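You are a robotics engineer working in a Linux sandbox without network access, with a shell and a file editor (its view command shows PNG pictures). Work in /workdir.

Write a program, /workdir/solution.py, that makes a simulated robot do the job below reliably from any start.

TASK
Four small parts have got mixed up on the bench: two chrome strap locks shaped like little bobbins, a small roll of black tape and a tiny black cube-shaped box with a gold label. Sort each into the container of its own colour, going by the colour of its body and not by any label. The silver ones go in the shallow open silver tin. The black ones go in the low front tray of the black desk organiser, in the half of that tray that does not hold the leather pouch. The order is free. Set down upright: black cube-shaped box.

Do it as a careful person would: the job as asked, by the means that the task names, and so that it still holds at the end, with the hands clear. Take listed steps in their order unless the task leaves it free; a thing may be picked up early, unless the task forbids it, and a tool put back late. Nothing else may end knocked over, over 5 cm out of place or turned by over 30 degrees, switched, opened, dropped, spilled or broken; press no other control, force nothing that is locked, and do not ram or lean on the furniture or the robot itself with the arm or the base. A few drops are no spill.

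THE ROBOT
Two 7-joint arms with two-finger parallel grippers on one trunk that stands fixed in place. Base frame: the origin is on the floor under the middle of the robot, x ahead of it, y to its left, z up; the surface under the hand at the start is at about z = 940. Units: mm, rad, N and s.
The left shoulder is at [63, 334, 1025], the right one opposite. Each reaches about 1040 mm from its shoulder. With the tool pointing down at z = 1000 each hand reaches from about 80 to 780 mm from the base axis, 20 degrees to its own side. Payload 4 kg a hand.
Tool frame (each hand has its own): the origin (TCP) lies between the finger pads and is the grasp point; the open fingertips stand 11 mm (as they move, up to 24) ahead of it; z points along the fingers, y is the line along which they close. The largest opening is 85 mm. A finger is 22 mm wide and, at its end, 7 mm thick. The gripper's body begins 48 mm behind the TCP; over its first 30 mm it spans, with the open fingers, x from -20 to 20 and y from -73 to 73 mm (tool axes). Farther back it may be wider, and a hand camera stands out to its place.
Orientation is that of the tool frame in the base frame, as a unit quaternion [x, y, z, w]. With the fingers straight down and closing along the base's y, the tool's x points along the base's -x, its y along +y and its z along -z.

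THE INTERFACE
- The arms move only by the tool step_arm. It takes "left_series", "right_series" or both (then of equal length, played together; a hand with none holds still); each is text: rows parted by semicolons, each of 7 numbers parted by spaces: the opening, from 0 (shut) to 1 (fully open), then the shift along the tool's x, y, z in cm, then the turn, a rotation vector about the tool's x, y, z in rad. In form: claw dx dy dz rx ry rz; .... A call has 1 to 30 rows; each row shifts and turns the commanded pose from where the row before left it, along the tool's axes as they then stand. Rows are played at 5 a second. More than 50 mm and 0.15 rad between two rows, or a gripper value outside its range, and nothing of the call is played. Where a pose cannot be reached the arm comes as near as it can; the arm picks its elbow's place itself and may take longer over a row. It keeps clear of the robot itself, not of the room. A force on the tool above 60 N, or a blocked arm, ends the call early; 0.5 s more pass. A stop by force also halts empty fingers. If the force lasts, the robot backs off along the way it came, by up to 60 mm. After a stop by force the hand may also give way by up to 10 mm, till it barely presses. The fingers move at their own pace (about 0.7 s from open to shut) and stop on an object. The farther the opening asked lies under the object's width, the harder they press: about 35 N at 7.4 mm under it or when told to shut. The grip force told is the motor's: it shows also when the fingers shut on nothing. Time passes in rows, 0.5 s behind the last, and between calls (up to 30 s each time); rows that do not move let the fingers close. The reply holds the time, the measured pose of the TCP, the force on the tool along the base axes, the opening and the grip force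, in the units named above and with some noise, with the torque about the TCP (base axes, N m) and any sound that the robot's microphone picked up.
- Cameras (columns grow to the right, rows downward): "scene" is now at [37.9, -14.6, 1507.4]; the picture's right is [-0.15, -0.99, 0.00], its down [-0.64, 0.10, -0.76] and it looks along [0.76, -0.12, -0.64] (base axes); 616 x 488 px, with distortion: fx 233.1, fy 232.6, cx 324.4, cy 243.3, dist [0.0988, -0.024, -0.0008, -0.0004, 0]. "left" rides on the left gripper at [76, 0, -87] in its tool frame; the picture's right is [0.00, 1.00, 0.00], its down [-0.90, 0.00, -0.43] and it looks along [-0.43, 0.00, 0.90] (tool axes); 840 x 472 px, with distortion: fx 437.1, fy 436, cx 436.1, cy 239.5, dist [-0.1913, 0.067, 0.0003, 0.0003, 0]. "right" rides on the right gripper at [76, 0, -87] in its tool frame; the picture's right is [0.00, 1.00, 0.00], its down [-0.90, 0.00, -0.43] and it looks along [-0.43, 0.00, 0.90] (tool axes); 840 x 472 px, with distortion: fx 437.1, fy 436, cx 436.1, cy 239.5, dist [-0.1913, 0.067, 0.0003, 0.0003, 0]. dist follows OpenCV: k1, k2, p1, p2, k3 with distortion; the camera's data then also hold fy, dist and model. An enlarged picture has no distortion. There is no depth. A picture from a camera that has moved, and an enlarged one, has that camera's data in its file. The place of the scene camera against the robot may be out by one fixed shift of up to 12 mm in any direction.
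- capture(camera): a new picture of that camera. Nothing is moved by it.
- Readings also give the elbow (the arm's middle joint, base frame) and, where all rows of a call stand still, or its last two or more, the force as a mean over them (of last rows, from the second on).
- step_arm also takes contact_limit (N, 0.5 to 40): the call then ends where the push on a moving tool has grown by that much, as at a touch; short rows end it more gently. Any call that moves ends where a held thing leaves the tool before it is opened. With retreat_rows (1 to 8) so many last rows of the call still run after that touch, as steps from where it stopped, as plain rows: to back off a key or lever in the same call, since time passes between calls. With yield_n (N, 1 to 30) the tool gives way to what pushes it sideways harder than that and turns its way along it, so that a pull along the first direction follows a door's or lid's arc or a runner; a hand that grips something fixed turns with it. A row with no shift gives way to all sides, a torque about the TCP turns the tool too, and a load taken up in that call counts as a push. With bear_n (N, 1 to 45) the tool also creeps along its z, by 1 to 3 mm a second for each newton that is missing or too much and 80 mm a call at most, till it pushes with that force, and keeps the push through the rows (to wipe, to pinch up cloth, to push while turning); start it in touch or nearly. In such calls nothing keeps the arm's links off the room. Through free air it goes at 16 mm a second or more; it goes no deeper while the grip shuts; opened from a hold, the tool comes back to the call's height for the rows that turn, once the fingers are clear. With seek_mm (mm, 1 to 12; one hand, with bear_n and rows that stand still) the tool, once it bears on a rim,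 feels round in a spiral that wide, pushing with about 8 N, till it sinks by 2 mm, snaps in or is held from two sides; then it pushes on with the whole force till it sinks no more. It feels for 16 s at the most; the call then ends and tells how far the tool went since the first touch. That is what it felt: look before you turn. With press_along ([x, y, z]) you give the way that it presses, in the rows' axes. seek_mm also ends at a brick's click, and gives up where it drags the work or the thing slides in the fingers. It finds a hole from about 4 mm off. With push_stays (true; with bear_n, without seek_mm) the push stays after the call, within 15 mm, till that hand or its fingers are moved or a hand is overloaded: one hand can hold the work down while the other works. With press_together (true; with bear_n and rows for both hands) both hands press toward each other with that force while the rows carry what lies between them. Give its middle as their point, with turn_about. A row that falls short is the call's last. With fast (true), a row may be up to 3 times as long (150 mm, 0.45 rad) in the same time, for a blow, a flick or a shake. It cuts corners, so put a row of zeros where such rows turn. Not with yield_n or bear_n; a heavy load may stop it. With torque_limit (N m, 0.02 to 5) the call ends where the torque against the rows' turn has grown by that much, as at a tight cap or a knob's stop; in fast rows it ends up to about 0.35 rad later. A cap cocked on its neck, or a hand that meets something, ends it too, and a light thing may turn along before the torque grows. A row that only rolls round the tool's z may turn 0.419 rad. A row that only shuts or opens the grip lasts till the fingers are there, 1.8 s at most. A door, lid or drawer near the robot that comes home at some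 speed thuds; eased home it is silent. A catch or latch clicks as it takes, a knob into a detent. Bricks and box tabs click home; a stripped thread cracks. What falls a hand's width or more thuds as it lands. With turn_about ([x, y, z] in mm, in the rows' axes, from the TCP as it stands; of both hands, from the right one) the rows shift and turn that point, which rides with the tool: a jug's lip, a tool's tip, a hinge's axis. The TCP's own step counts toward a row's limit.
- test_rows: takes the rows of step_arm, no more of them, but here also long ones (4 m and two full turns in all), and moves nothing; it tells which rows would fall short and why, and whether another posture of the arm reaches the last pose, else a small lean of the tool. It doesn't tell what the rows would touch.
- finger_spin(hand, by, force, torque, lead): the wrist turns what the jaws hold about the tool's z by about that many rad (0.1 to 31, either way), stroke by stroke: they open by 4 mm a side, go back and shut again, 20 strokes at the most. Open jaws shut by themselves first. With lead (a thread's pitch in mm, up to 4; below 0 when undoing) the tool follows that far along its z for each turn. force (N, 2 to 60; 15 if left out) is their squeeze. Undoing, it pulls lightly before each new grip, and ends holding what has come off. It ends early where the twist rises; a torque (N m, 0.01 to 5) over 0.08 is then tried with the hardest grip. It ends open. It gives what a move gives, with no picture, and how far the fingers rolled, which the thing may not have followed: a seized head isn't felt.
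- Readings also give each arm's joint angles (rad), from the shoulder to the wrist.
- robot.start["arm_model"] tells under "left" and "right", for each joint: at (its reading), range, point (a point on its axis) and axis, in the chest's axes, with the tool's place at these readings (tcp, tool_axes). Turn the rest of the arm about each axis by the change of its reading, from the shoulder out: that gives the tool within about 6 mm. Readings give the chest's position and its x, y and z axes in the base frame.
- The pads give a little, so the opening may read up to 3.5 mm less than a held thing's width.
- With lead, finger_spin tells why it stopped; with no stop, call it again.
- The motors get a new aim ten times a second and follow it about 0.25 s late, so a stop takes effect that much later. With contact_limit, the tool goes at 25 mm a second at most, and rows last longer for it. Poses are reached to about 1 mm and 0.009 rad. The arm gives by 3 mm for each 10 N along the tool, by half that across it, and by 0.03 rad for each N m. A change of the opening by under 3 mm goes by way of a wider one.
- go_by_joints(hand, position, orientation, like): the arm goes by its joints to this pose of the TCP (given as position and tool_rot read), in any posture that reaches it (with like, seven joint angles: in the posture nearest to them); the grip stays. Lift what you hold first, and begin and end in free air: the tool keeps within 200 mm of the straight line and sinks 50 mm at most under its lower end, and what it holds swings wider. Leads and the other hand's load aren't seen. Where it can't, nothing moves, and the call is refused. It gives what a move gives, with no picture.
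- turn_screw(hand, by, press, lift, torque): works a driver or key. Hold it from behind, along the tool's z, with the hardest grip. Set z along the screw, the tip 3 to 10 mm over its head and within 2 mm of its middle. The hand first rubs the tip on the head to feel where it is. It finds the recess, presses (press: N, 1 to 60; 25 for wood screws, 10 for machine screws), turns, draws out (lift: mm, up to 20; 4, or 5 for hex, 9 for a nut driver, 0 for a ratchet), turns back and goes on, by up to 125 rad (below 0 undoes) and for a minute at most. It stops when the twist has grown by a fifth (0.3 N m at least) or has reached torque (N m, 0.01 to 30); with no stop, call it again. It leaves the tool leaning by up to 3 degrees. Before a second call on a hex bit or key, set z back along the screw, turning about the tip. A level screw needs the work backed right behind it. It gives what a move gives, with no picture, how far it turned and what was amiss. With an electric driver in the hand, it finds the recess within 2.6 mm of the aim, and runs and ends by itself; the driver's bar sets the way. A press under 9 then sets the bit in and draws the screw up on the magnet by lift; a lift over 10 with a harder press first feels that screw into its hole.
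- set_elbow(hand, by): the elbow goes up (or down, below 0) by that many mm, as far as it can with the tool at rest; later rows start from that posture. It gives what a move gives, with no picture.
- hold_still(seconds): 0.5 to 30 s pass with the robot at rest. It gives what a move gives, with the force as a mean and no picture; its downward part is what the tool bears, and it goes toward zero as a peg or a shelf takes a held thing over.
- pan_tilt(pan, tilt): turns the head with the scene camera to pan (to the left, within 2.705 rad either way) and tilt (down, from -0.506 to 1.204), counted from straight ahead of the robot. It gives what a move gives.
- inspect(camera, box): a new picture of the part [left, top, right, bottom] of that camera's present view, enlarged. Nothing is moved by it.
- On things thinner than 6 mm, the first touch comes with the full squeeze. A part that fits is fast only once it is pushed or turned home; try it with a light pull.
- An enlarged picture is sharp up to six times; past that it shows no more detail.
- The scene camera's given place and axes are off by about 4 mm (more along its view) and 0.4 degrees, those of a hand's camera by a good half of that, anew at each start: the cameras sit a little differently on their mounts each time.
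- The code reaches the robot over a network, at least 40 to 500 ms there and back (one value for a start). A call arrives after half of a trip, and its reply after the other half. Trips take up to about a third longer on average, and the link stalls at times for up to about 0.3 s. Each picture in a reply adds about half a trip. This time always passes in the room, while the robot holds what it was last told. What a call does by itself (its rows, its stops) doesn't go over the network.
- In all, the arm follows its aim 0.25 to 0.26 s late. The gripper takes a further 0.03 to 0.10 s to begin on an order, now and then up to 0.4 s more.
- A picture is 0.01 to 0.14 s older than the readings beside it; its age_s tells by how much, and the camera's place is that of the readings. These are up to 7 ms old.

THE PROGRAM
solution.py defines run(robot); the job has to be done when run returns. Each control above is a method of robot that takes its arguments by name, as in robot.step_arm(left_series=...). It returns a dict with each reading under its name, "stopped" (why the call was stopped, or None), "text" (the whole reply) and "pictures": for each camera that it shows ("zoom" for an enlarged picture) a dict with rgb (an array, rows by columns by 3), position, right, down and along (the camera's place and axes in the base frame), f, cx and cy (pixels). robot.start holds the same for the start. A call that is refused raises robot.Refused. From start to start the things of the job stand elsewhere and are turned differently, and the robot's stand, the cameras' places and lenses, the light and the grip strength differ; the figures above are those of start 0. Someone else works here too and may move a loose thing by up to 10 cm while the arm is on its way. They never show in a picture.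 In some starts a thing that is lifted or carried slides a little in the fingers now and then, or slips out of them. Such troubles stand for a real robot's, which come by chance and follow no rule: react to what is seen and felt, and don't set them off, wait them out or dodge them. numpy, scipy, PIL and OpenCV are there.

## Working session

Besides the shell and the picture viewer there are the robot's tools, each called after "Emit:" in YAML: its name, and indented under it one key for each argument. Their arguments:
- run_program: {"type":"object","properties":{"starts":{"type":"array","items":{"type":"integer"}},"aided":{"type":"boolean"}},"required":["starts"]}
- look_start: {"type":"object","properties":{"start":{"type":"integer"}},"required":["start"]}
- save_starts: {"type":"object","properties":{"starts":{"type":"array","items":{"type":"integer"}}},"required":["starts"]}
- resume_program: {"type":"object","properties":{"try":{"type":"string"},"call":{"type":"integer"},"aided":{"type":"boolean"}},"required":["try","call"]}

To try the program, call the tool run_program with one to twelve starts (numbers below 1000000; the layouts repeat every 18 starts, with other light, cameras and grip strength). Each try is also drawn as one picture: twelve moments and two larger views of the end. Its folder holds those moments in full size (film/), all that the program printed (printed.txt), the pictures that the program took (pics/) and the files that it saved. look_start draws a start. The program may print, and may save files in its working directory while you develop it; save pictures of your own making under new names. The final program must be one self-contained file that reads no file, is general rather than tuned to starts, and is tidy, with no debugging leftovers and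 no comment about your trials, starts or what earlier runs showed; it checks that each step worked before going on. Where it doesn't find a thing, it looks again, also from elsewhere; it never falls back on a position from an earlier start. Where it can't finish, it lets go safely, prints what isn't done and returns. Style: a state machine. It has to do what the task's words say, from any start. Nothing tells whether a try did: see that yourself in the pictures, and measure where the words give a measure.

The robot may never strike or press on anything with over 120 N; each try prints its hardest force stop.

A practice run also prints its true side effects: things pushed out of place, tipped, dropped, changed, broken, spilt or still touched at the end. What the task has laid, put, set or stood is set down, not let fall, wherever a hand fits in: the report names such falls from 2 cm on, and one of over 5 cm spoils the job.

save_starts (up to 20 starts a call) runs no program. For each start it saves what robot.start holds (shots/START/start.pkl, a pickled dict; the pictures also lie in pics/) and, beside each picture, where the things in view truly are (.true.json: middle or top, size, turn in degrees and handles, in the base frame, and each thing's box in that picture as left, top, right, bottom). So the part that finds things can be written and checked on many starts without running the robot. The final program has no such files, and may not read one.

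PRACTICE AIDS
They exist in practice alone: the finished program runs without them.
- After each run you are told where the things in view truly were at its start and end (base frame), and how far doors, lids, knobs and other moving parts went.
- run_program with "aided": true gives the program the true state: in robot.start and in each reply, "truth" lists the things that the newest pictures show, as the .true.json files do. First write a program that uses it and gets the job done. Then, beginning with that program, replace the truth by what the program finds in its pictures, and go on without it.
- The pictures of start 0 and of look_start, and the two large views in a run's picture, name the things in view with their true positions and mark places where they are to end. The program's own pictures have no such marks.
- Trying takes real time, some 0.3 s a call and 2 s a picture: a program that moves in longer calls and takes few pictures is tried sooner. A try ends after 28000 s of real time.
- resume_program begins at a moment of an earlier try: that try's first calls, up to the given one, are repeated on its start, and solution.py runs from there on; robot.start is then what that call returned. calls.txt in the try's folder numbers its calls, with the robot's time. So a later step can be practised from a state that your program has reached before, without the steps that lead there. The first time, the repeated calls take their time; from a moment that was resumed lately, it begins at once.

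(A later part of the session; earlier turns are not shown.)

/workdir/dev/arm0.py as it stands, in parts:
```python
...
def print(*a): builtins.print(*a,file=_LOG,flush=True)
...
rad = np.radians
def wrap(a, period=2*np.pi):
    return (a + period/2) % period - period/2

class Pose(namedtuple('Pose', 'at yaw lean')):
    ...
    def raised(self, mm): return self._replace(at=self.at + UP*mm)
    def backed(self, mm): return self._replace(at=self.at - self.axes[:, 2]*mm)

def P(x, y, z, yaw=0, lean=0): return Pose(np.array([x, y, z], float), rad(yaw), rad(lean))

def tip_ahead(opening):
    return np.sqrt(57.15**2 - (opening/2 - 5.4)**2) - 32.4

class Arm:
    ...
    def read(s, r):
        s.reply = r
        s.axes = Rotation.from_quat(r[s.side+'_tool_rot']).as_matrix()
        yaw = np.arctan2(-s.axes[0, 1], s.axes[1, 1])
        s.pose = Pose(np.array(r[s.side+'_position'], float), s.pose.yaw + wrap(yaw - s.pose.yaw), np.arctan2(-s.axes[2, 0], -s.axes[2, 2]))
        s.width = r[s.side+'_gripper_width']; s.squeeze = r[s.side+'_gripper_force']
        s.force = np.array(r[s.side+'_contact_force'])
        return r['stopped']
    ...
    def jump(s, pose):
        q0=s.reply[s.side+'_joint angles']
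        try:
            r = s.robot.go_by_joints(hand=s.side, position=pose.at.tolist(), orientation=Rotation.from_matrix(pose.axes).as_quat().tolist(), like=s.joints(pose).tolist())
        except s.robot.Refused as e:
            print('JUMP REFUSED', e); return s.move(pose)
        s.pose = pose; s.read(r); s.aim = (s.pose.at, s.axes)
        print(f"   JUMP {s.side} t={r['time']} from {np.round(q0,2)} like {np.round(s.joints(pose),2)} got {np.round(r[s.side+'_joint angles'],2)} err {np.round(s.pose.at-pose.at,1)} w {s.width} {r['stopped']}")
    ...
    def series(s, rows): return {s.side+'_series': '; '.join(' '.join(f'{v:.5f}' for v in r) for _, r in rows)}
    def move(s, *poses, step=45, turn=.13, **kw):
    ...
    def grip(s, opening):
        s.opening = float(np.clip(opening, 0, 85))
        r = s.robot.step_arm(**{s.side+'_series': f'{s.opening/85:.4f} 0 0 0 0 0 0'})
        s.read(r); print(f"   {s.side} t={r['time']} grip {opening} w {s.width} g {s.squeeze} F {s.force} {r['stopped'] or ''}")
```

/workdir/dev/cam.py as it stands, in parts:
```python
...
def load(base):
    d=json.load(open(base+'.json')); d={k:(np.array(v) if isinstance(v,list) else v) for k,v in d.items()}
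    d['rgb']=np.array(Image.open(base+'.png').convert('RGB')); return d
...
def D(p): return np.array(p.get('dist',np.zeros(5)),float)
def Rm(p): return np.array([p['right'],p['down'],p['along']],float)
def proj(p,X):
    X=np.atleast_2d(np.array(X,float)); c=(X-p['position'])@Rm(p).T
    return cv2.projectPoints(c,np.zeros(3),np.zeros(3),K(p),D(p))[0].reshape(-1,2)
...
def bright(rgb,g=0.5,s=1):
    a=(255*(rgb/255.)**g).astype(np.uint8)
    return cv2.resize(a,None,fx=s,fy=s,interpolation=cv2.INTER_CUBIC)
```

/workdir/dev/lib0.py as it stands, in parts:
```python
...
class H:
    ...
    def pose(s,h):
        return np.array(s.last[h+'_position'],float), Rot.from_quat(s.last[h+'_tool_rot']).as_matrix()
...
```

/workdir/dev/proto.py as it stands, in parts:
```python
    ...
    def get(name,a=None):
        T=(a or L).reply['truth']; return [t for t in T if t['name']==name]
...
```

```bash
cd /workdir && ls runs/007_start12 runs/007_start12/pics | head -80; cat runs/007_start12/printed.txt | cut -c1-400 | head -30; tail -5 runs/007_start12/calls.txt | cut -c1-200; python3 -c "
import json
L=json.load(open('runs/007_start12/truthlog.json'))
for e in L[-3:]: print(e['tag'],[ (t['name'],t.get('centre'),t.get('tilt')) for t in e['truth'] if 'lock' in t['name']])
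print(L[-1]['truth'])
"
```

```text
runs/007_start12:
calls.txt
film
film.png
log.txt
pics
printed.txt
solution.py
truthlog.json

runs/007_start12/pics:
000_left.json
000_left.png
000_right.json
000_right.png
000_scene.json
000_scene.png
002_left.json
002_left.png
005_right.json
005_right.png
007_right.json
007_right.png
009_right.json
009_right.png
011_right.json
011_right.png
014_right.json
014_right.png
016_right.json
016_right.png
021_right.json
021_right.png
023_right.json
023_right.png
025_right.json
025_right.png
031_right.json
031_right.png
034_right.json
034_right.png
036_right.json
036_right.png
039_right.json
039_right.png
042_right.json
042_right.png
046_right.json
046_right.png
049_right.json
049_right.png
050_scene.json
050_scene.png
052_right.json
052_right.png
055_right.json
055_right.png
Traceback (most recent call last):
  File "solution.py", line 104, in run
    try: run2(robot)
         ~~~~^^^^^^^
  File "solution.py", line 159, in run2
    if st: print('SLIP'); snap(None,'slip'); fresh(R); print(get(name,R)[idx]); continue
                                                             ~~~~~~~~~~~^^^^^
IndexError: list index out of range
44 50.5 s hold_still
45 50.6 s capture
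46 51.7 s step_arm
47 53.3 s step_arm
48 53.4 s capture
slip [('chrome strap lock', [682.0, -67.0, 956.0], 0), ('chrome strap lock', [383.0, -107.0, 948.0], 99), ('purple block battery', [580.0, -120.0, 948.0], 0)]
slip here [('chrome strap lock', [383.0, -107.0, 948.0], 99), ('purple block battery', [580.0, -120.0, 948.0], 0)]
slip above [('chrome strap lock', [682.0, -67.0, 956.0], 0), ('chrome strap lock', [383.0, -107.0, 948.0], 99), ('purple block battery', [580.0, -120.0, 948.0], 0)]
[{'name': 'chrome strap lock', 'centre': [682.0, -67.0, 956.0], 'size': [18.0, 18.0, 24.0], 'yaw': -11.0, 'tilt': 0, 'foot_top_z': [944.0, 968.0]}, {'name': 'pick tin', 'centre': [699.0, -64.0, 950.0], 'size': [85.0, 60.0, 20.0], 'yaw': 11.0, 'tilt': 0, 'foot_top_z': [940.0, 960.0]}, {'name': 'chrome strap lock', 'centre': [383.0, -107.0, 948.0], 'size': [18.0, 18.0, 24.0], 'yaw': -133.0, 'tilt': 99, 'foot_top_z': [936.0, 960.0]}, {'name': 'roll of black tape', 'centre': [300.0, -181.0, 949.0], 'size': [50.0, 50.0, 18.0], 'yaw': -89.0, 'tilt': 0, 'foot_top_z': [940.0, 958.0]}, {'name': 'organiser front tray', 'top': [816.0, 260.0, 944.0], 'size': [56.0, 130.0], 'yaw': 0.0}, {'name': 'black shim box', 'centre': [520.0, -220.0, 959.0], 'size': [32.0, 32.0, 38.0], 'yaw': 0.0, 'tilt': 0, 'foot_top_z': [940.0, 978.0]}, {'name': 'purple block battery', 'centre': [580.0, -120.0, 948.0], 'size': [48.0, 26.0, 17.0], 'yaw': 20.0, 'tilt': 0, 'foot_top_z': [940.0, 957.0]}, {'name': 'black shim box lid', 'centre': [520.0, -220.0, 981.0], 'size': [32.0, 32.0, 6.0], 'yaw': 0.0, 'tilt': 0, 'foot_top_z': [978.0, 984.0]}, {'name': 'ribbed cream cloth', 'centre': [449.0, 28.0, 949.0], 'corners': [[390.0, 70.0, 956.0], [370.0, 25.0, 946.0], [506.0, -26.0, 945.0], [528.0, 36.0, 947.0]], 'top_z': 959.0, 'own_corners':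 [[390.0, 70.0, 956.0], [528.0, 36.0, 947.0], [506.0, -26.0, 945.0], [370.0, 25.0, 946.0]], 'lies_open': 0.92}, {'name': 'strap button screw', 'centre': [443.0, 56.0, 965.0], 'moves': 'turns', 'axis': [-0.07, -0.99, -0.13], 'pivot': [444.0, 68.0, 967.0], 'now': 0.0, 'shut_open': [0.0, 720.0]}, {'name': 'strap button', 'centre': [443.0, 58.0, 966.0], 'moves': 'turns', 'axis': [-0.07, -0.99, -0.13], 'pivot': [444.0, 68.0, 967.0], 'now': -0.0, 'shut_open': [0.0, 360.0]}, {'name': 'electric guitar', 'centre': [477.0, 546.0, 1024.0], 'size': [313.0, 970.0, 75.0], 'yaw': -4.0, 'tilt': 7, 'foot_top_z': [924.0, 1123.0]}, {'name': 'tuner input socket', 'centre': [638.0, -220.0, 958.0], 'moves': 'turns', 'axis': [-1.0, 0.0, 0.0], 'pivot': [636.0, -220.0, 958.0], 'now': 0.0, 'shut_open': [0.0, 360.0]}, {'name': 'guitar tone knob', 'centre': [569.0, 118.0, 1004.0], 'handles': [[569.0, 118.0, 1004.0]], 'moves': 'turns', 'axis': [0.01, 0.13, -0.99], 'pivot': [569.0, 119.0, 994.0], 'now': 300.0, 'shut_open': [0.0, 300.0]}, {'name': 'high b string', 'centre': [494.0, 492.0, 1055.0], 'handles': [[480.0, 260.0, 1025.0]], 'moves': 'slides', 'axis': [1.0, -0.08, 0.0], 'now': -0.0, 'shut_open': [0.0, 3.0]}, {'name': 'third string', 'centre': [486.0, 493.0, 1055.0], 'handles': [[470.0, 261.0, 1025.0]], 'moves': 'slides', 'axis': [1.0, -0.08, 0.0], 'now': -0.0, 'shut_open': [0.0, 3.0]}]
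```

View /workdir/runs/007_start12/pics/055_right.png

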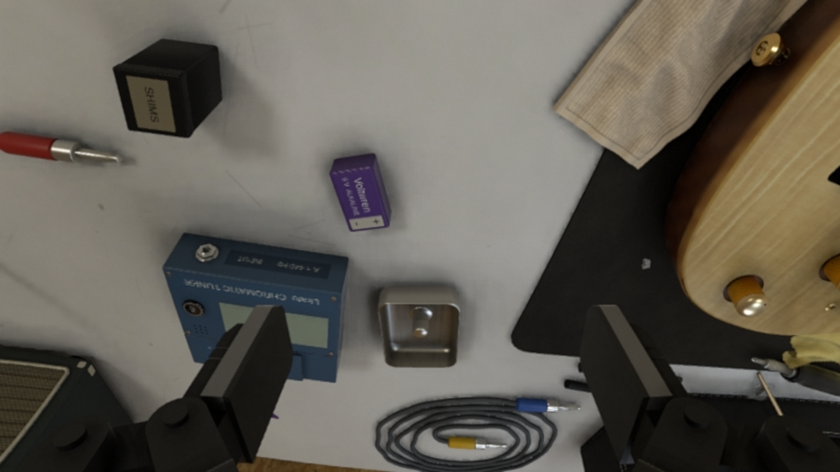

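View /workdir/runs/007_start12/pics/007_right.png

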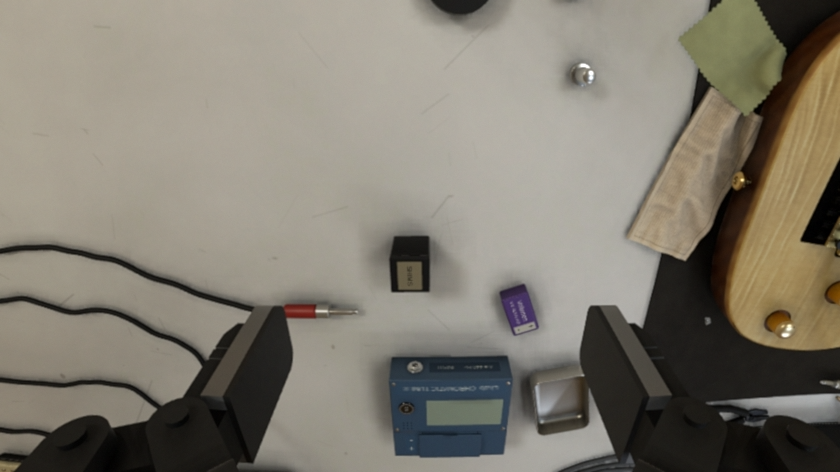

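View /workdir/runs/007_start12/pics/016_right.png

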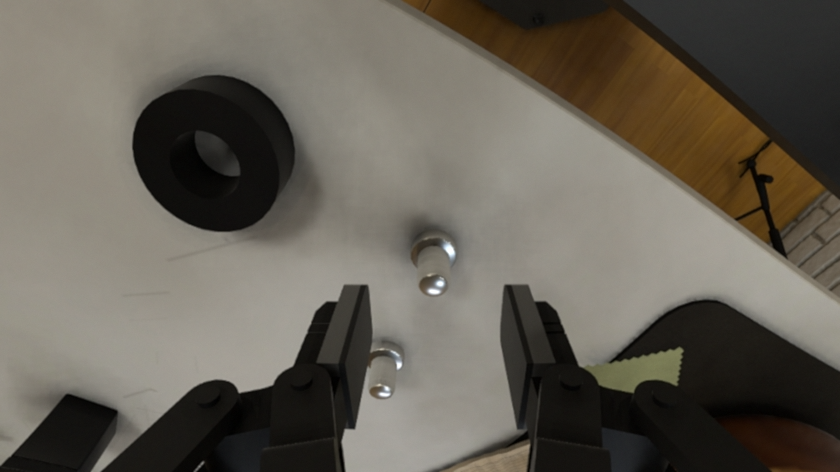

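```bash
cd /workdir && cat > dev/data.py <<'EOF'
import json,glob,os,numpy as np
from cam import load
def frames(run):
    L=json.load(open(run+'/truthlog.json'))
    ps=sorted(p[:-4] for p in glob.glob(run+'/pics/*.png') if not os.path.basename(p).startswith('000'))
    assert len(ps)==len(L),(run,len(ps),len(L))
    return [dict(e,base=p,run=run) for e,p in zip(L,ps)]
RUNS=[r for r in sorted(glob.glob('/workdir/runs/00[567]_start*')) if os.path.exists(r+'/truthlog.json')]
def allframes():
    out=[]
    for r in RUNS: out+=frames(r)
    return out
EOF
cd dev && python3 -c "
from data import *
import collections
F=allframes(); print(len(F)); print(collections.Counter(f['tag'] for f in F))
from cam import *
fs=frames('/workdir/runs/007_start13')
ims=[]
for f in fs:
    if f['tag'] in ('org_far','survey0','survey1','survey2','survey3','org_near','before tray','over tray','tray final'):
        ims.append(cv2.resize(bright(load(f['base'])['rgb'],.7),None,fx=.62,fy=.62,interpolation=cv2.INTER_AREA))
ims=ims[:9]
Image.fromarray(np.vstack([np.hstack(ims[i:i+3]) for i in (0,3,6)])).save('/tmp/a.png')
"
```

```text
542
Counter({'hover chrome strap lock': 45, 'held chrome strap lock': 40, 'tin': 40, 'tin after': 39, 'before tray': 36, 'over tray': 36, 'tray after': 36, 'near chrome strap lock': 23, 'org_far': 20, 'survey0': 20, 'survey1': 20, 'survey2': 20, 'survey3': 20, 'tin near': 19, 'org_near': 18, 'hover roll of black tape': 18, 'held roll of black tape': 18, 'hover black shim box': 18, 'held black shim box': 18, 'tray final': 17, 'near roll of black tape': 9, 'near black shim box': 9, 'slip': 1, 'slip here': 1, 'slip above': 1})
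```

View /tmp/a.png

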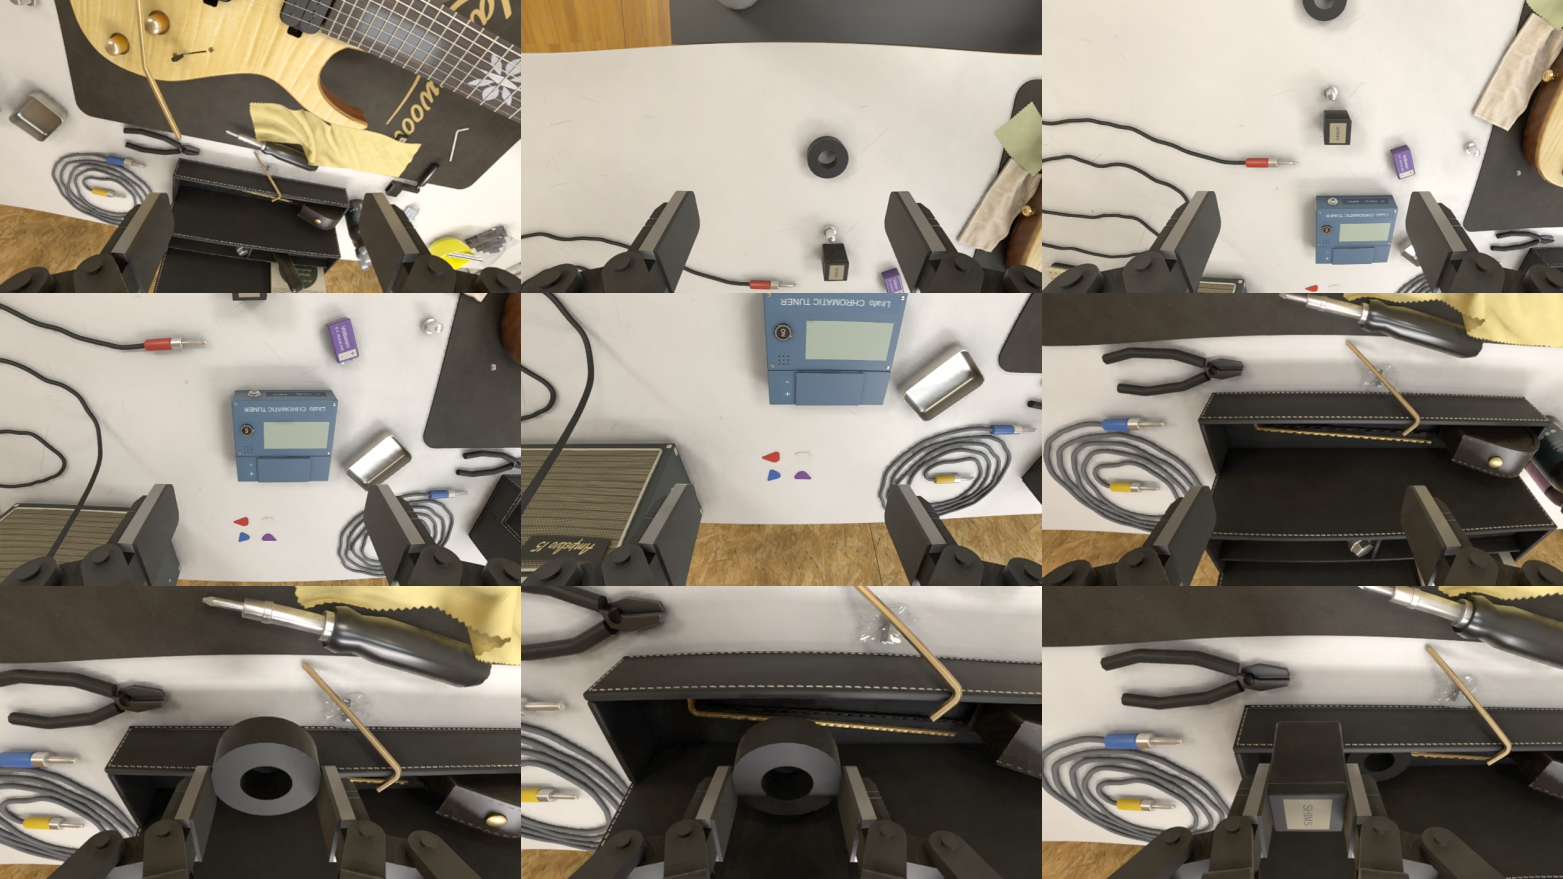

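```bash
cd /workdir/dev && cat > crops.py <<'EOF'
from data import *
from cam import *
import sys
def crop(p,c,half=22,n=110):
    c=np.array(c,float); uv=proj(p,c)[0]; d=np.linalg.norm(c-p['position']); s=half*p['f']/((c-p['position'])@p['along'])
    if not(0<uv[0]<p['rgb'].shape[1] and 0<uv[1]<p['rgb'].shape[0]): return None
    k=n/(2*s); M=np.array([[k,0,n/2-k*uv[0]],[0,k,n/2-k*uv[1]]])
    return cv2.warpAffine(p['rgb'],M,(n,n),flags=cv2.INTER_CUBIC)
def sheet(ims,w,fn='/tmp/a.png'):
    ims=[i for i in ims if i is not None]
    while len(ims)%w: ims.append(np.zeros_like(ims[0]))
    Image.fromarray(np.vstack([np.hstack(ims[i:i+w]) for i in range(0,len(ims),w)])).save(fn)
if __name__=='__main__':
    ims=[]
    for r in RUNS[::2]:
        row=[]
        for f in frames(r):
            if f['tag'].startswith(('survey','hover chrome','near chrome')):
                p=load(f['base'])
                for t in f['truth']:
                    if t['name']=='chrome strap lock' and t['centre'][2]<954:
                        c=crop(p,t['centre'])
                        if c is not None: row.append(c)
        row=(row+[np.zeros_like(row[0])]*14)[:14]; ims+=row
    sheet(ims,14)
EOF
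python3 crops.py
```

```text
(no output)
```

View /tmp/a.png

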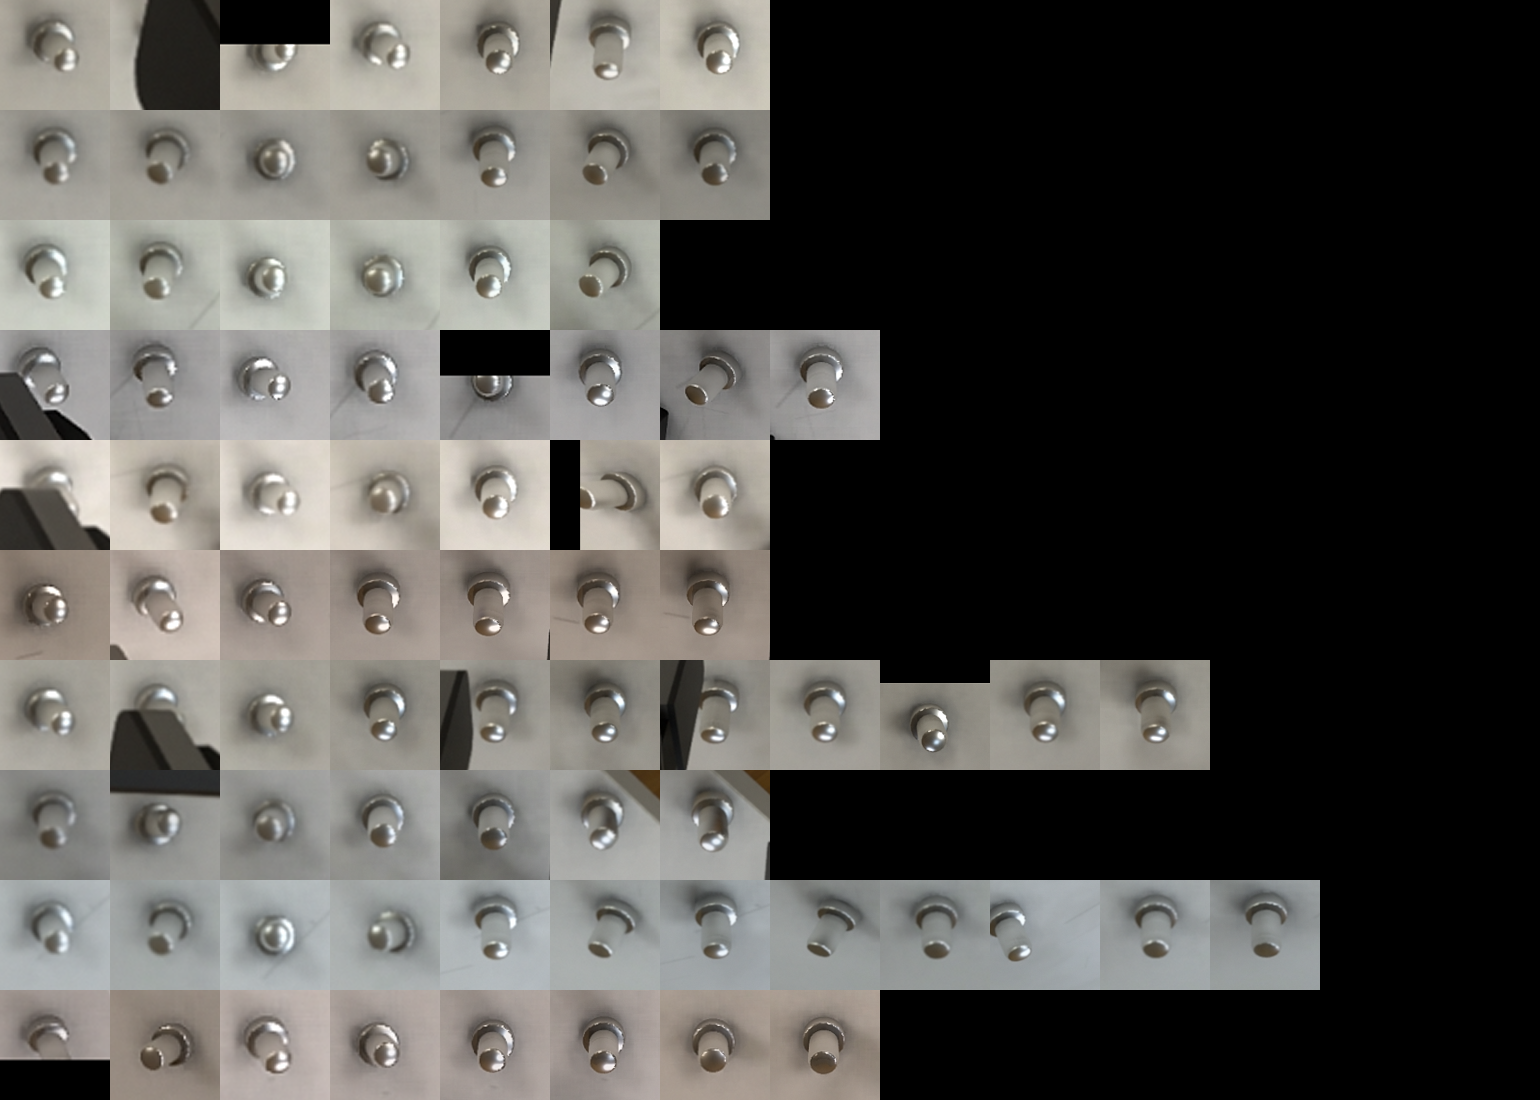

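```bash
cd /workdir/dev && cat > comp.py <<'EOF'
from data import *
from cam import *
import sys
def ortho(p,x0,x1,y0,y1,s,z=940):
    xs=np.arange(x1,x0,-1/s); ys=np.arange(y1,y0,-1/s)
    X=np.stack([*np.meshgrid(xs,ys,indexing='ij'),np.full((len(xs),len(ys)),z)],-1)
    c=(X-p['position'])@Rm(p).T; n=c[...,:2]/c[...,2:]; r2=(n**2).sum(-1,keepdims=True); k=D(p)
    uv=(n*(1+k[0]*r2+k[1]*r2*r2)*[p['f'],p['fy']]+[p['cx'],p['cy']]).astype(np.float32); uv[c[...,2]<1]=-9
    return cv2.remap(p['rgb'],uv,None,cv2.INTER_LINEAR),uv
if __name__=='__main__':
    fs=frames('/workdir/runs/005_start0')
    out=None
    for f in fs:
        if f['tag'] in('org_far','survey0','survey1','survey2','survey3'):
            p=load(f['base']); im,uv=ortho(p,130,950,-600,600,1.2)
            ok=(uv[...,0]>0)&(uv[...,0]<839)&(uv[...,1]>0)&(uv[...,1]<471)&((uv[...,1]<300)|(abs(uv[...,0]-438)<140))
            if out is None: out=np.zeros_like(im); have=np.zeros(ok.shape,bool)
            out[ok&~have]=im[ok&~have]; have|=ok
    out=bright(out,.7)
    for x in range(200,950,100): cv2.line(out,(0,int((950-x)*1.2)),(1440,int((950-x)*1.2)),(255,0,0),1); cv2.putText(out,str(x),(0,int((950-x)*1.2)),0,.5,(255,0,0))
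    for y in range(-500,600,100): cv2.line(out,(int((600-y)*1.2),0),(int((600-y)*1.2),1440),(255,0,0),1); cv2.putText(out,str(y),(int((600-y)*1.2),12),0,.5,(255,0,0))
    Image.fromarray(out).save('/tmp/a.png')
    from crops import *
    ims=[]
    for r in RUNS[::2]:
        row=[]
        for f in frames(r):
            if f['tag'].startswith(('survey2','survey3','tin')):
                p=load(f['base'])
                for t in f['truth']:
                    if t['name']=='pick tin':
                        c=crop(p,t['centre'],70,170)
                        if c is not None: row.append(c)
        row=(row+[np.zeros_like(row[0])]*14)[:8]; ims+=row
    sheet(ims[-56:],8,'/tmp/b.png')
EOF
python3 comp.py
```

```text
(no output)
```

View /tmp/a.png

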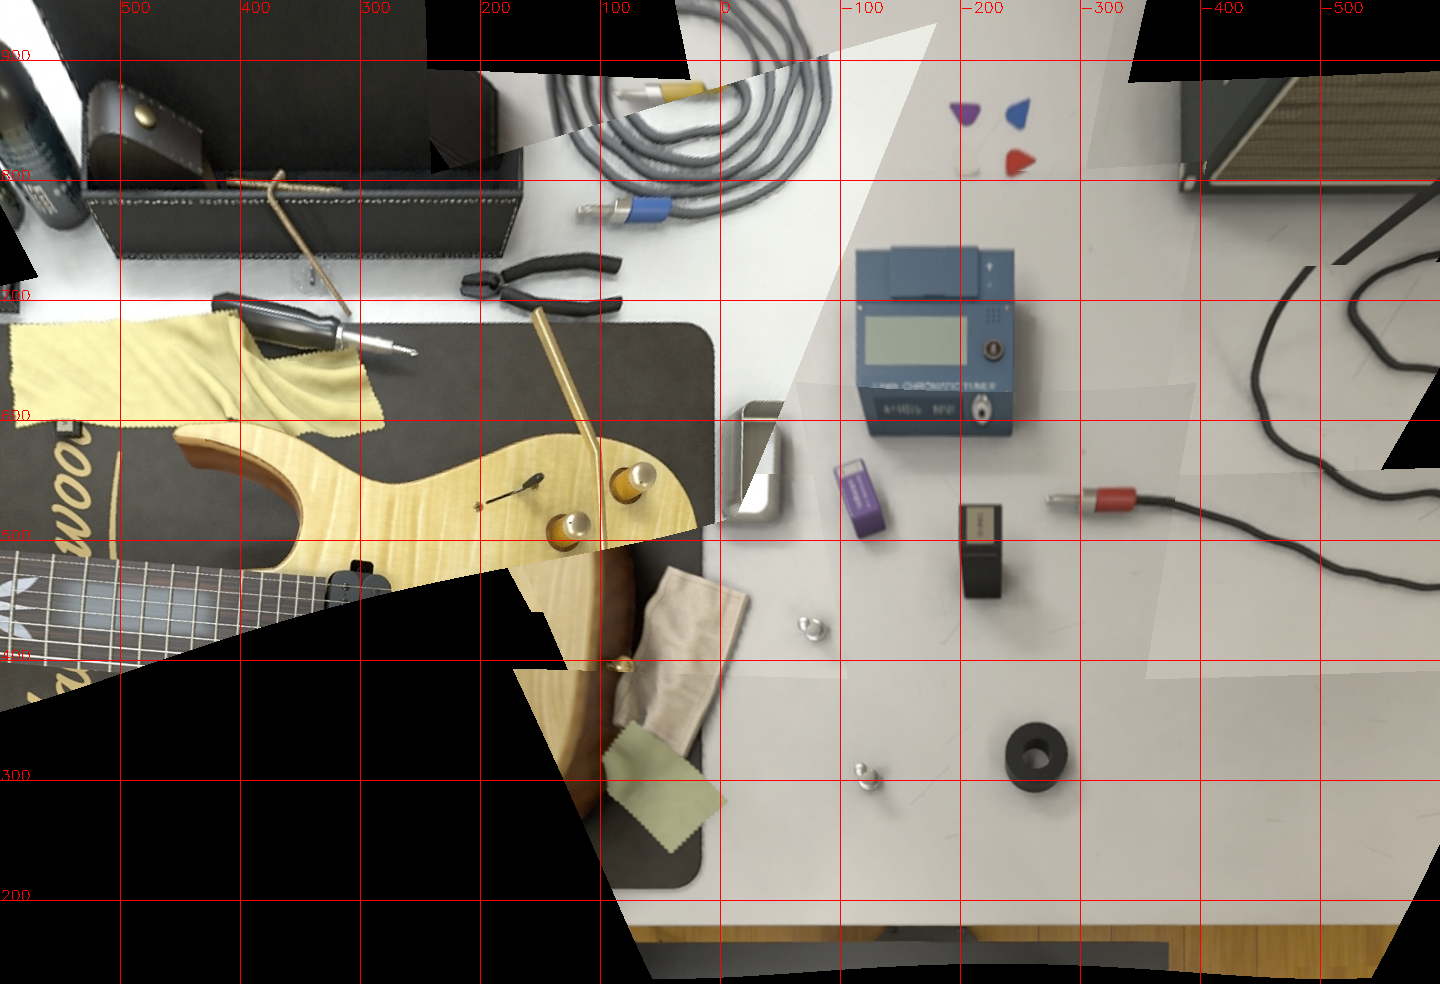

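View /tmp/b.png

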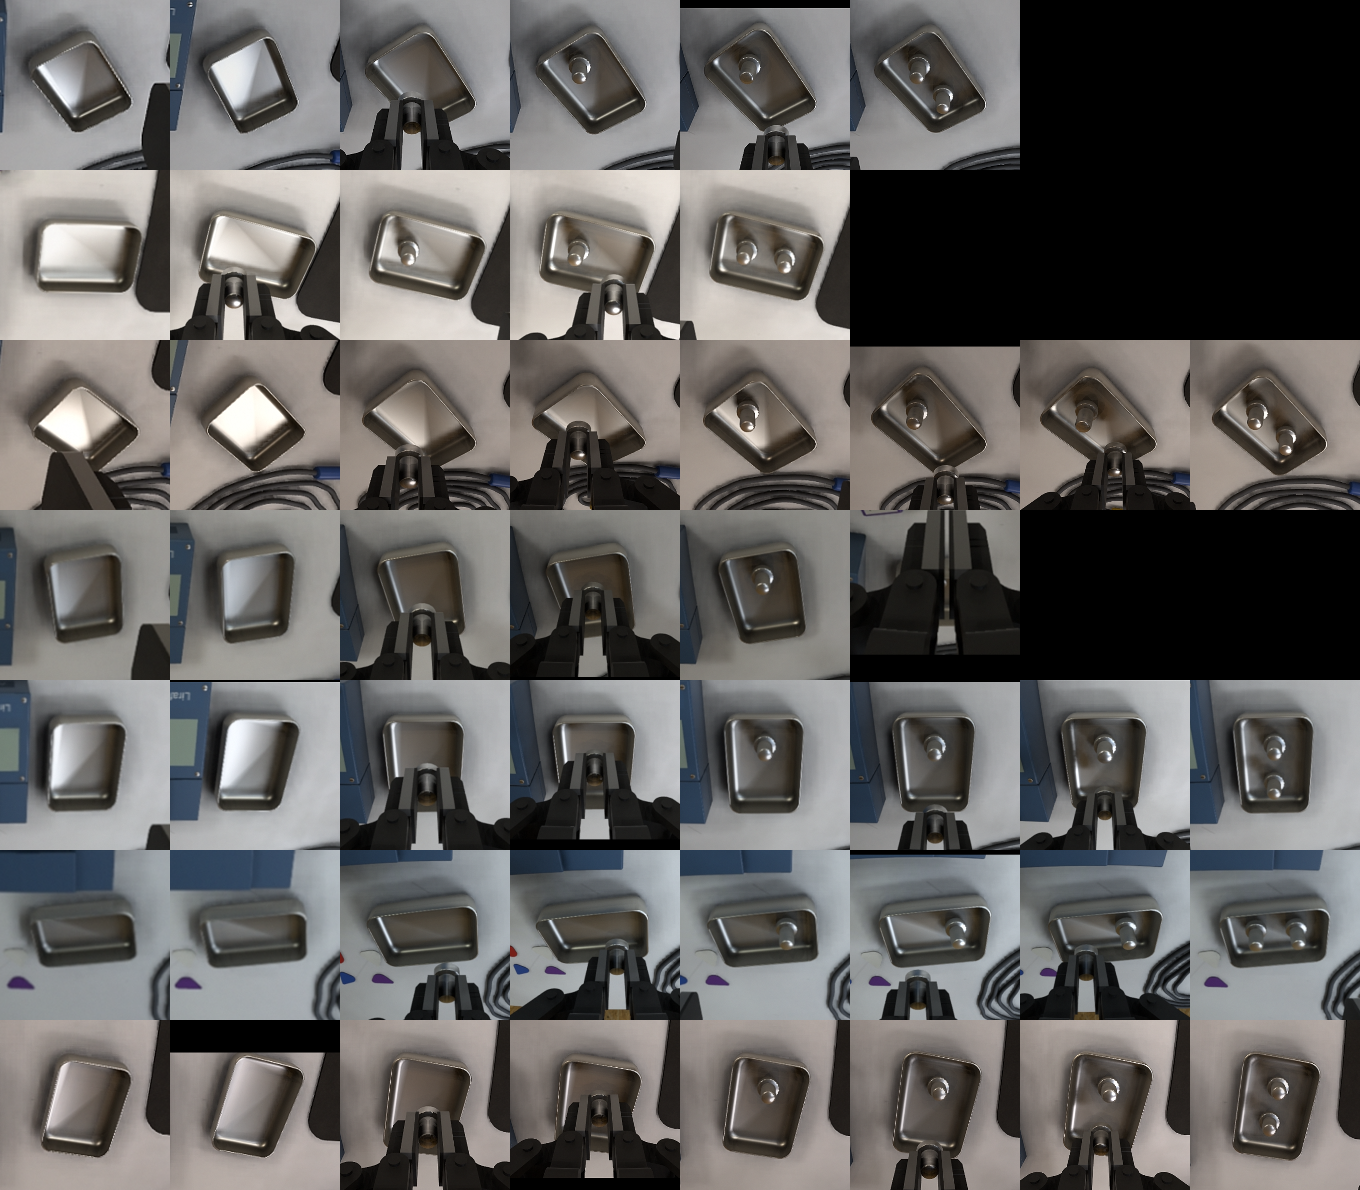

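```bash
cd /workdir && cat > dev/drop.py <<'EOF'
LOG=[]
def run(robot):
    try: run2(robot)
    finally: json.dump(LOG,open('truthlog.json','w'))
def run2(robot):
    L,R=Arm(robot,'left'),Arm(robot,'right')
    rng=np.random.default_rng(int(abs(robot.start['right_position'][0])*10))
    def snap(a,tag):
        r=robot.capture(camera=a.side if a else 'scene'); LOG.append(dict(tag=tag,truth=r['truth'],pose=a and [list(a.pose.at),a.pose.yaw,a.pose.lean,a.width])); return r['truth']
    def grasp_pose(c,tipz,width,yaw,lean,fwd=0):
        p=Pose(np.array([c[0],c[1],tipz+11*np.sin(abs(lean))]),yaw,lean)
        return p._replace(at=p.at+fwd*np.array([np.cos(yaw),np.sin(yaw),0])).backed(tip_ahead(width))
    L.jump(P(480,330,1220,15,15)); R.jump(P(330,-230,1200,0,-8))
    T=snap(R,'s0'); R.move(P(420,-200,1200,0,0)); T=T+snap(R,'s1')
    where={}
    for t in T:
        if t['name'] in('black shim box','roll of black tape','chrome strap lock'): where.setdefault(t['name'],t)
    for name,tip,width,op,n in (('black shim box',20,32,58,5),('roll of black tape',4,50,76,3),('chrome strap lock',9,12,40,2)):
        t=where[name]
        for k in range(n):
            lean=rad(18 if width>20 else 5)
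            yaw=rad(wrap(t['yaw'],90)) if width==32 else 0.
            g=grasp_pose(t['centre'],940+tip,width,yaw,lean)
            R.opening=op; R.move(R.pose._replace(at=np.r_[R.pose.at[:2],1090]),g.backed(105),g.backed(30)); R.move(g,step=5,contact_limit=6); R.grip(max(0,width-10))
            h=rng.choice([50,60,72]); sp=rng.choice([18,30]); g=g.raised(h); R.move(g,step=15)
            goal=np.array([380,-330]) if width==32 else np.array([330,-170]) if width==50 else np.array([420,-120])
            u=goal-g.at[:2]+rng.normal(0,10,2); u=np.r_[u/np.linalg.norm(u),0]
            a=g._replace(at=g.at+u*sp*2); b=g._replace(at=g.at+u*sp*7)
            rows=R.rows([a],sp); rows2=[(p,[(width+6)/85]+r[1:]) for p,r in R.rows([a,b],sp)[len(rows):]]
            r=robot.step_arm(**R.series(rows+rows2)); R.read(r); R.aim=(R.pose.at,R.axes); R.opening=85
            c=g.at+u*sp*3
            R.move(R.pose.raised(40),P(c[0]-20,c[1],1130,0,0)); T=snap(R,'dropped '+name)
            S=[x for x in T if x['name']==name]
            if not S: print('RESULT lost',name); break
            t=min(S,key=lambda x:np.linalg.norm(np.subtract(x['centre'][:2],c[:2])))
            print('RESULT',name,'h',h,'step',sp,'from',g.at.round(),'to',t['centre'],'tilt',t['tilt'],'yaw',t['yaw'],[(x['centre'],x['tilt']) for x in T if 'lid' in x['name'] and 'box' in x['name']])
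            R.move(grasp_pose(t['centre'],949,30,rad(rng.uniform(-40,10)),lean).backed(75)); snap(R,'hover dropped '+name)
            if t['tilt']>5: break
EOF
cat dev/arm0.py dev/drop.py > solution.py
```

```text
(no output)
```

Emit:
run_program:
  starts: [0,3,13]
  aided: true

```text
start 0: the program ran to its end; ended at 93 s after 59 calls; force stops 0; side effects: shim box tipped; nut shim tipped; picture: runs/008_start0/film.png
truly, at the start (base frame, mm): chrome strap lock middle [302.0, -126.0, 952.0], turned -149.0 degrees; pick tin middle [558.0, -22.0, 950.0], turned -1.0 degrees; chrome strap lock middle [427.0, -81.0, 952.0], turned 67.0 degrees; roll of black tape middle [317.0, -263.0, 949.0], turned 43.0 degrees; organiser front tray top [766.0, 260.0, 944.0], turned 0.0 degrees; black shim box middle [470.0, -220.0, 959.0], turned 0.0 degrees; seventh string fine tuner middle [368.0, 138.0, 1011.0], turned to -0.0 degrees (shut -900.0, open 900.0); sixth string fine tuner middle [378.0, 137.0, 1010.0], turned to -0.0 degrees (shut -900.0, open 900.0); fifth string fine tuner middle [389.0, 136.0, 1010.0], turned to -0.0 degrees (shut -900.0, open 900.0); fourth string fine tuner middle [399.0, 135.0, 1010.0], turned to -0.0 degrees (shut -900.0, open 900.0); third string fine tuner middle [410.0, 134.0, 1010.0], turned to -0.0 degrees (shut -900.0, open 900.0); second string fine tuner middle [420.0, 132.0, 1010.0], turned to -0.0 degrees (shut -900.0, open 900.0); first string fine tuner middle [431.0, 131.0, 1011.0], turned to -0.0 degrees (shut -900.0, open 900.0); floating bridge middle [401.0, 157.0, 1002.0], turned to 0.0 degrees (shut 0.0, open 11.0); tremolo arm middle [506.0, 172.0, 1040.0], turned to 0.1 degrees (shut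 0.0, open -100.0); guitar volume knob middle [485.0, 164.0, 1009.0], turned to 0.0 degrees (shut 0.0, open 300.0)
truly, at the end (base frame, mm): chrome strap lock middle [419.0, -127.0, 948.0], turned -108.0 degrees; pick tin middle [558.0, -22.0, 950.0], turned -1.0 degrees; chrome strap lock middle [427.0, -81.0, 952.0], turned 67.0 degrees; roll of black tape middle [404.0, -172.0, 949.0], turned 46.0 degrees; organiser front tray top [766.0, 260.0, 944.0], turned 0.0 degrees; black shim box middle [421.0, -235.0, 956.0], turned 39.0 degrees; black shim box lid middle [408.0, -218.0, 956.0], turned 39.0 degrees; purple block battery middle [530.0, -120.0, 948.0], turned 20.0 degrees; ribbed cream cloth middle [399.0, 28.0, 949.0], its own corners [[340.0, 70.0, 956.0], [478.0, 36.0, 947.0], [456.0, -26.0, 945.0], [320.0, 25.0, 946.0]], 92% lying open; strap button screw middle [393.0, 56.0, 965.0], turned to 0.0 degrees (shut 0.0, open 720.0); strap button middle [393.0, 58.0, 966.0], turned to -0.0 degrees (shut 0.0, open 360.0); tuner input socket middle [588.0, -220.0, 958.0], turned to 0.0 degrees (shut 0.0, open 360.0); pale green cloth middle [292.0, 41.0, 949.0], its own corners [[304.0, 79.0, 945.0], [340.0, 48.0, 965.0], [284.0, -10.0, 943.0], [240.0, 36.0, 946.0]], 98% lying open; high e string middle [453.0, 491.0, 1055.0], slid to -0.0 (shut 0.0, open 3.0); high b string middle [444.0, 492.0, 1055.0], slid to -0.0 (shut 0.0, open 3.0); electric guitar middle [427.0, 546.0, 1024.0], turned -4.0 degrees
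truly, parts that move: seventh string fine tuner turns from -900 (shut) to 900 (open) degrees: -0 at the start, -0 to -0 on the way, -0 at the end; sixth string fine tuner turns from -900 (shut) to 900 (open) degrees: -0 at the start, -0 to -0 on the way, -0 at the end; fifth string fine tuner turns from -900 (shut) to 900 (open) degrees: -0 at the start, -0 to -0 on the way, -0 at the end; fourth string fine tuner turns from -900 (shut) to 900 (open) degrees: -0 at the start, -0 to -0 on the way, -0 at the end; third string fine tuner turns from -900 (shut) to 900 (open) degrees: -0 at the start, -0 to -0 on the way, -0 at the end; second string fine tuner turns from -900 (shut) to 900 (open) degrees: -0 at the start, -0 to -0 on the way, -0 at the end; first string fine tuner turns from -900 (shut) to 900 (open) degrees: -0 at the start, -0 to -0 on the way, -0 at the end; floating bridge turns from 0 (shut) to 11 (open) degrees: 0 at the start, 0 to 0 on the way, 0 at the end

start 3: the program ran to its end; ended at 110 s after 68 calls; force stops 0; side effects: shim box tipped; nut shim tipped; picture: runs/008_start3/film.png
truly, at the start (base frame, mm): chrome strap lock middle [540.0, -88.0, 952.0], turned 22.0 degrees; pick tin middle [643.0, -93.0, 950.0], turned -10.0 degrees; chrome strap lock middle [299.0, -390.0, 952.0], turned 159.0 degrees; roll of black tape middle [377.0, -339.0, 949.0], turned -17.0 degrees; organiser front tray top [766.0, 210.0, 944.0], turned 0.0 degrees; black shim box middle [470.0, -270.0, 959.0], turned 0.0 degrees; tremolo arm middle [506.0, 122.0, 1040.0], turned to 0.1 degrees (shut 0.0, open -100.0); first string fine tuner middle [431.0, 81.0, 1011.0], turned to -0.0 degrees (shut -900.0, open 900.0); second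 string fine tuner middle [420.0, 82.0, 1010.0], turned to -0.0 degrees (shut -900.0, open 900.0); third string fine tuner middle [410.0, 84.0, 1010.0], turned to -0.0 degrees (shut -900.0, open 900.0); fourth string fine tuner middle [399.0, 85.0, 1010.0], turned to -0.0 degrees (shut -900.0, open 900.0); guitar tone knob middle [519.0, 68.0, 1004.0], turned to 300.0 degrees (shut 0.0, open 300.0); fifth string fine tuner middle [389.0, 86.0, 1010.0], turned to -0.0 degrees (shut -900.0, open 900.0); guitar volume knob middle [485.0, 114.0, 1009.0], turned to 0.0 degrees (shut 0.0, open 300.0); sixth string fine tuner middle [378.0, 87.0, 1010.0], turned to -0.0 degrees (shut -900.0, open 900.0); seventh string fine tuner middle [368.0, 88.0, 1011.0], turned to -0.0 degrees (shut -900.0, open 900.0)
truly, at the end (base frame, mm): chrome strap lock middle [445.0, -126.0, 952.0], turned 0.0 degrees; pick tin middle [643.0, -93.0, 950.0], turned -10.0 degrees; chrome strap lock middle [299.0, -390.0, 952.0], turned 159.0 degrees; roll of black tape middle [362.0, -140.0, 949.0], turned -15.0 degrees; organiser front tray top [766.0, 210.0, 944.0], turned 0.0 degrees; black shim box middle [444.0, -326.0, 956.0], turned 56.0 degrees; purple block battery middle [531.0, -166.0, 948.0], turned 20.0 degrees; ribbed cream cloth middle [399.0, -22.0, 949.0], its own corners [[340.0, 20.0, 956.0], [478.0, -14.0, 947.0], [456.0, -76.0, 945.0], [320.0, -25.0, 946.0]], 92% lying open; strap button screw middle [393.0, 6.0, 965.0], turned to 0.0 degrees (shut 0.0, open 720.0); strap button middle [393.0, 8.0, 966.0], turned to -0.0 degrees (shut 0.0, open 360.0); high e string middle [453.0, 441.0, 1055.0], slid to -0.0 (shut 0.0, open 3.0); high b string middle [444.0, 442.0, 1055.0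], slid to -0.0 (shut 0.0, open 3.0); third string middle [436.0, 443.0, 1055.0], slid to -0.0 (shut 0.0, open 3.0); fourth string middle [427.0, 443.0, 1055.0], slid to -0.0 (shut 0.0, open 3.0); pale green cloth middle [292.0, -9.0, 949.0], its own corners [[304.0, 29.0, 945.0], [340.0, -2.0, 965.0], [284.0, -60.0, 943.0], [240.0, -14.0, 946.0]], 98% lying open; first string fine tuner middle [431.0, 81.0, 1011.0], turned to -0.0 degrees (shut -900.0, open 900.0)
truly, parts that move: tremolo arm turns from 0 (shut) to -100 (open) degrees: 0.1 at the start, 0.1 to 0.1 on the way, 0.1 at the end; first string fine tuner turns from -900 (shut) to 900 (open) degrees: -0 at the start, -0 to -0 on the way, -0 at the end; second string fine tuner turns from -900 (shut) to 900 (open) degrees: -0 at the start, -0 to -0 on the way, -0 at the end; third string fine tuner turns from -900 (shut) to 900 (open) degrees: -0 at the start, -0 to -0 on the way, -0 at the end; fourth string fine tuner turns from -900 (shut) to 900 (open) degrees: -0 at the start, -0 to -0 on the way, -0 at the end; guitar tone knob turns from 0 (shut) to 300 (open) degrees: 300 at the start, 300 to 300 on the way, 300 at the end; fifth string fine tuner turns from -900 (shut) to 900 (open) degrees: -0 at the start, -0 to -0 on the way, -0 at the end; guitar volume knob turns from 0 (shut) to 300 (open) degrees: 0 at the start, 0 to 0 on the way, 0 at the end

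start 13: the program ran to its end; ended at 135 s after 86 calls; force stops 0; side effects: tape roll was dropped, not set down; shim box was dropped, not set down; picture: runs/008_start13/film.png
truly, at the start (base frame, mm): chrome strap lock middle [508.0, 34.0, 952.0], turned 116.0 degrees; pick tin middle [692.0, -1.0, 950.0], turned -42.0 degrees; chrome strap lock middle [430.0, -177.0, 952.0], turned -104.0 degrees; roll of black tape middle [318.0, -187.0, 949.0], turned -64.0 degrees; organiser front tray top [766.0, 310.0, 944.0], turned 0.0 degrees; black shim box middle [470.0, -170.0, 959.0], turned 0.0 degrees; black shim box lid middle [470.0, -170.0, 981.0], turned 0.0 degrees; seventh string fine tuner middle [368.0, 188.0, 1011.0], turned to -0.0 degrees (shut -900.0, open 900.0); sixth string fine tuner middle [378.0, 187.0, 1010.0], turned to -0.0 degrees (shut -900.0, open 900.0); fifth string fine tuner middle [389.0, 186.0, 1010.0], turned to -0.0 degrees (shut -900.0, open 900.0); fourth string fine tuner middle [399.0, 185.0, 1010.0], turned to -0.0 degrees (shut -900.0, open 900.0); third string fine tuner middle [410.0, 184.0, 1010.0], turned to -0.0 degrees (shut -900.0, open 900.0); second string fine tuner middle [420.0, 182.0, 1010.0], turned to -0.0 degrees (shut -900.0, open 900.0); first string fine tuner middle [431.0, 181.0, 1011.0], turned to -0.0 degrees (shut -900.0, open 900.0); floating bridge middle [401.0, 207.0, 1002.0], turned to 0.0 degrees (shut 0.0, open 11.0); tremolo arm middle [506.0, 222.0, 1040.0], turned to 0.1 degrees (shut 0.0, open -100.0)
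truly, at the end (base frame, mm): chrome strap lock middle [517.0, 33.0, 948.0], turned -25.0 degrees; pick tin middle [692.0, -1.0, 950.0], turned -42.0 degrees; chrome strap lock middle [430.0, -177.0, 952.0], turned -104.0 degrees; roll of black tape middle [313.0, -152.0, 949.0], turned -81.0 degrees; organiser front tray top [766.0, 310.0, 944.0], turned 0.0 degrees; black shim box middle [355.0, -338.0, 959.0], turned 8.0 degrees; guitar tone knob middle [519.0, 168.0, 1004.0], turned to 300.0 degrees (shut 0.0, open 300.0); purple block battery middle [530.0, -70.0, 948.0], turned 20.0 degrees; scrap of clear film middle [553.0, 136.0, 945.0], turned 20.0 degrees; ribbed cream cloth middle [399.0, 78.0, 949.0], its own corners [[340.0, 120.0, 956.0], [478.0, 86.0, 947.0], [456.0, 24.0, 945.0], [320.0, 75.0, 946.0]], 92% lying open; strap button middle [393.0, 108.0, 966.0], turned to -0.0 degrees (shut 0.0, open 360.0); first string fine tuner middle [431.0, 181.0, 1011.0], turned to -0.0 degrees (shut -900.0, open 900.0); second string fine tuner middle [420.0, 182.0, 1010.0], turned to -0.0 degrees (shut -900.0, open 900.0); third string fine tuner middle [410.0, 184.0, 1010.0], turned to -0.0 degrees (shut -900.0, open 900.0); guitar volume knob middle [485.0, 214.0, 1009.0], turned to 0.0 degrees (shut 0.0, open 300.0); tremolo arm middle [506.0, 222.0, 1040.0], turned to 0.1 degrees (shut 0.0, open -100.0)
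truly, parts that move: seventh string fine tuner turns from -900 (shut) to 900 (open) degrees: -0 at the start, -0 to -0 on the way, -0 at the end; sixth string fine tuner turns from -900 (shut) to 900 (open) degrees: -0 at the start, -0 to -0 on the way, -0 at the end; fifth string fine tuner turns from -900 (shut) to 900 (open) degrees: -0 at the start, -0 to -0 on the way, -0 at the end; fourth string fine tuner turns from -900 (shut) to 900 (open) degrees: -0 at the start, -0 to -0 on the way, -0 at the end; third string fine tuner turns from -900 (shut) to 900 (open) degrees: -0 at the start, -0 to -0 on the way, -0 at the end; second string fine tuner turns from -900 (shut) to 900 (open) degrees: -0 at the start, -0 to -0 on the way, -0 at the end; first string fine tuner turns from -900 (shut) to 900 (open) degrees: -0 at the start, -0 to -0 on the way, -0 at the end; floating bridge turns from 0 (shut) to 11 (open) degrees: 0 at the start, 0 to 0 on the way, 0 at the end
```

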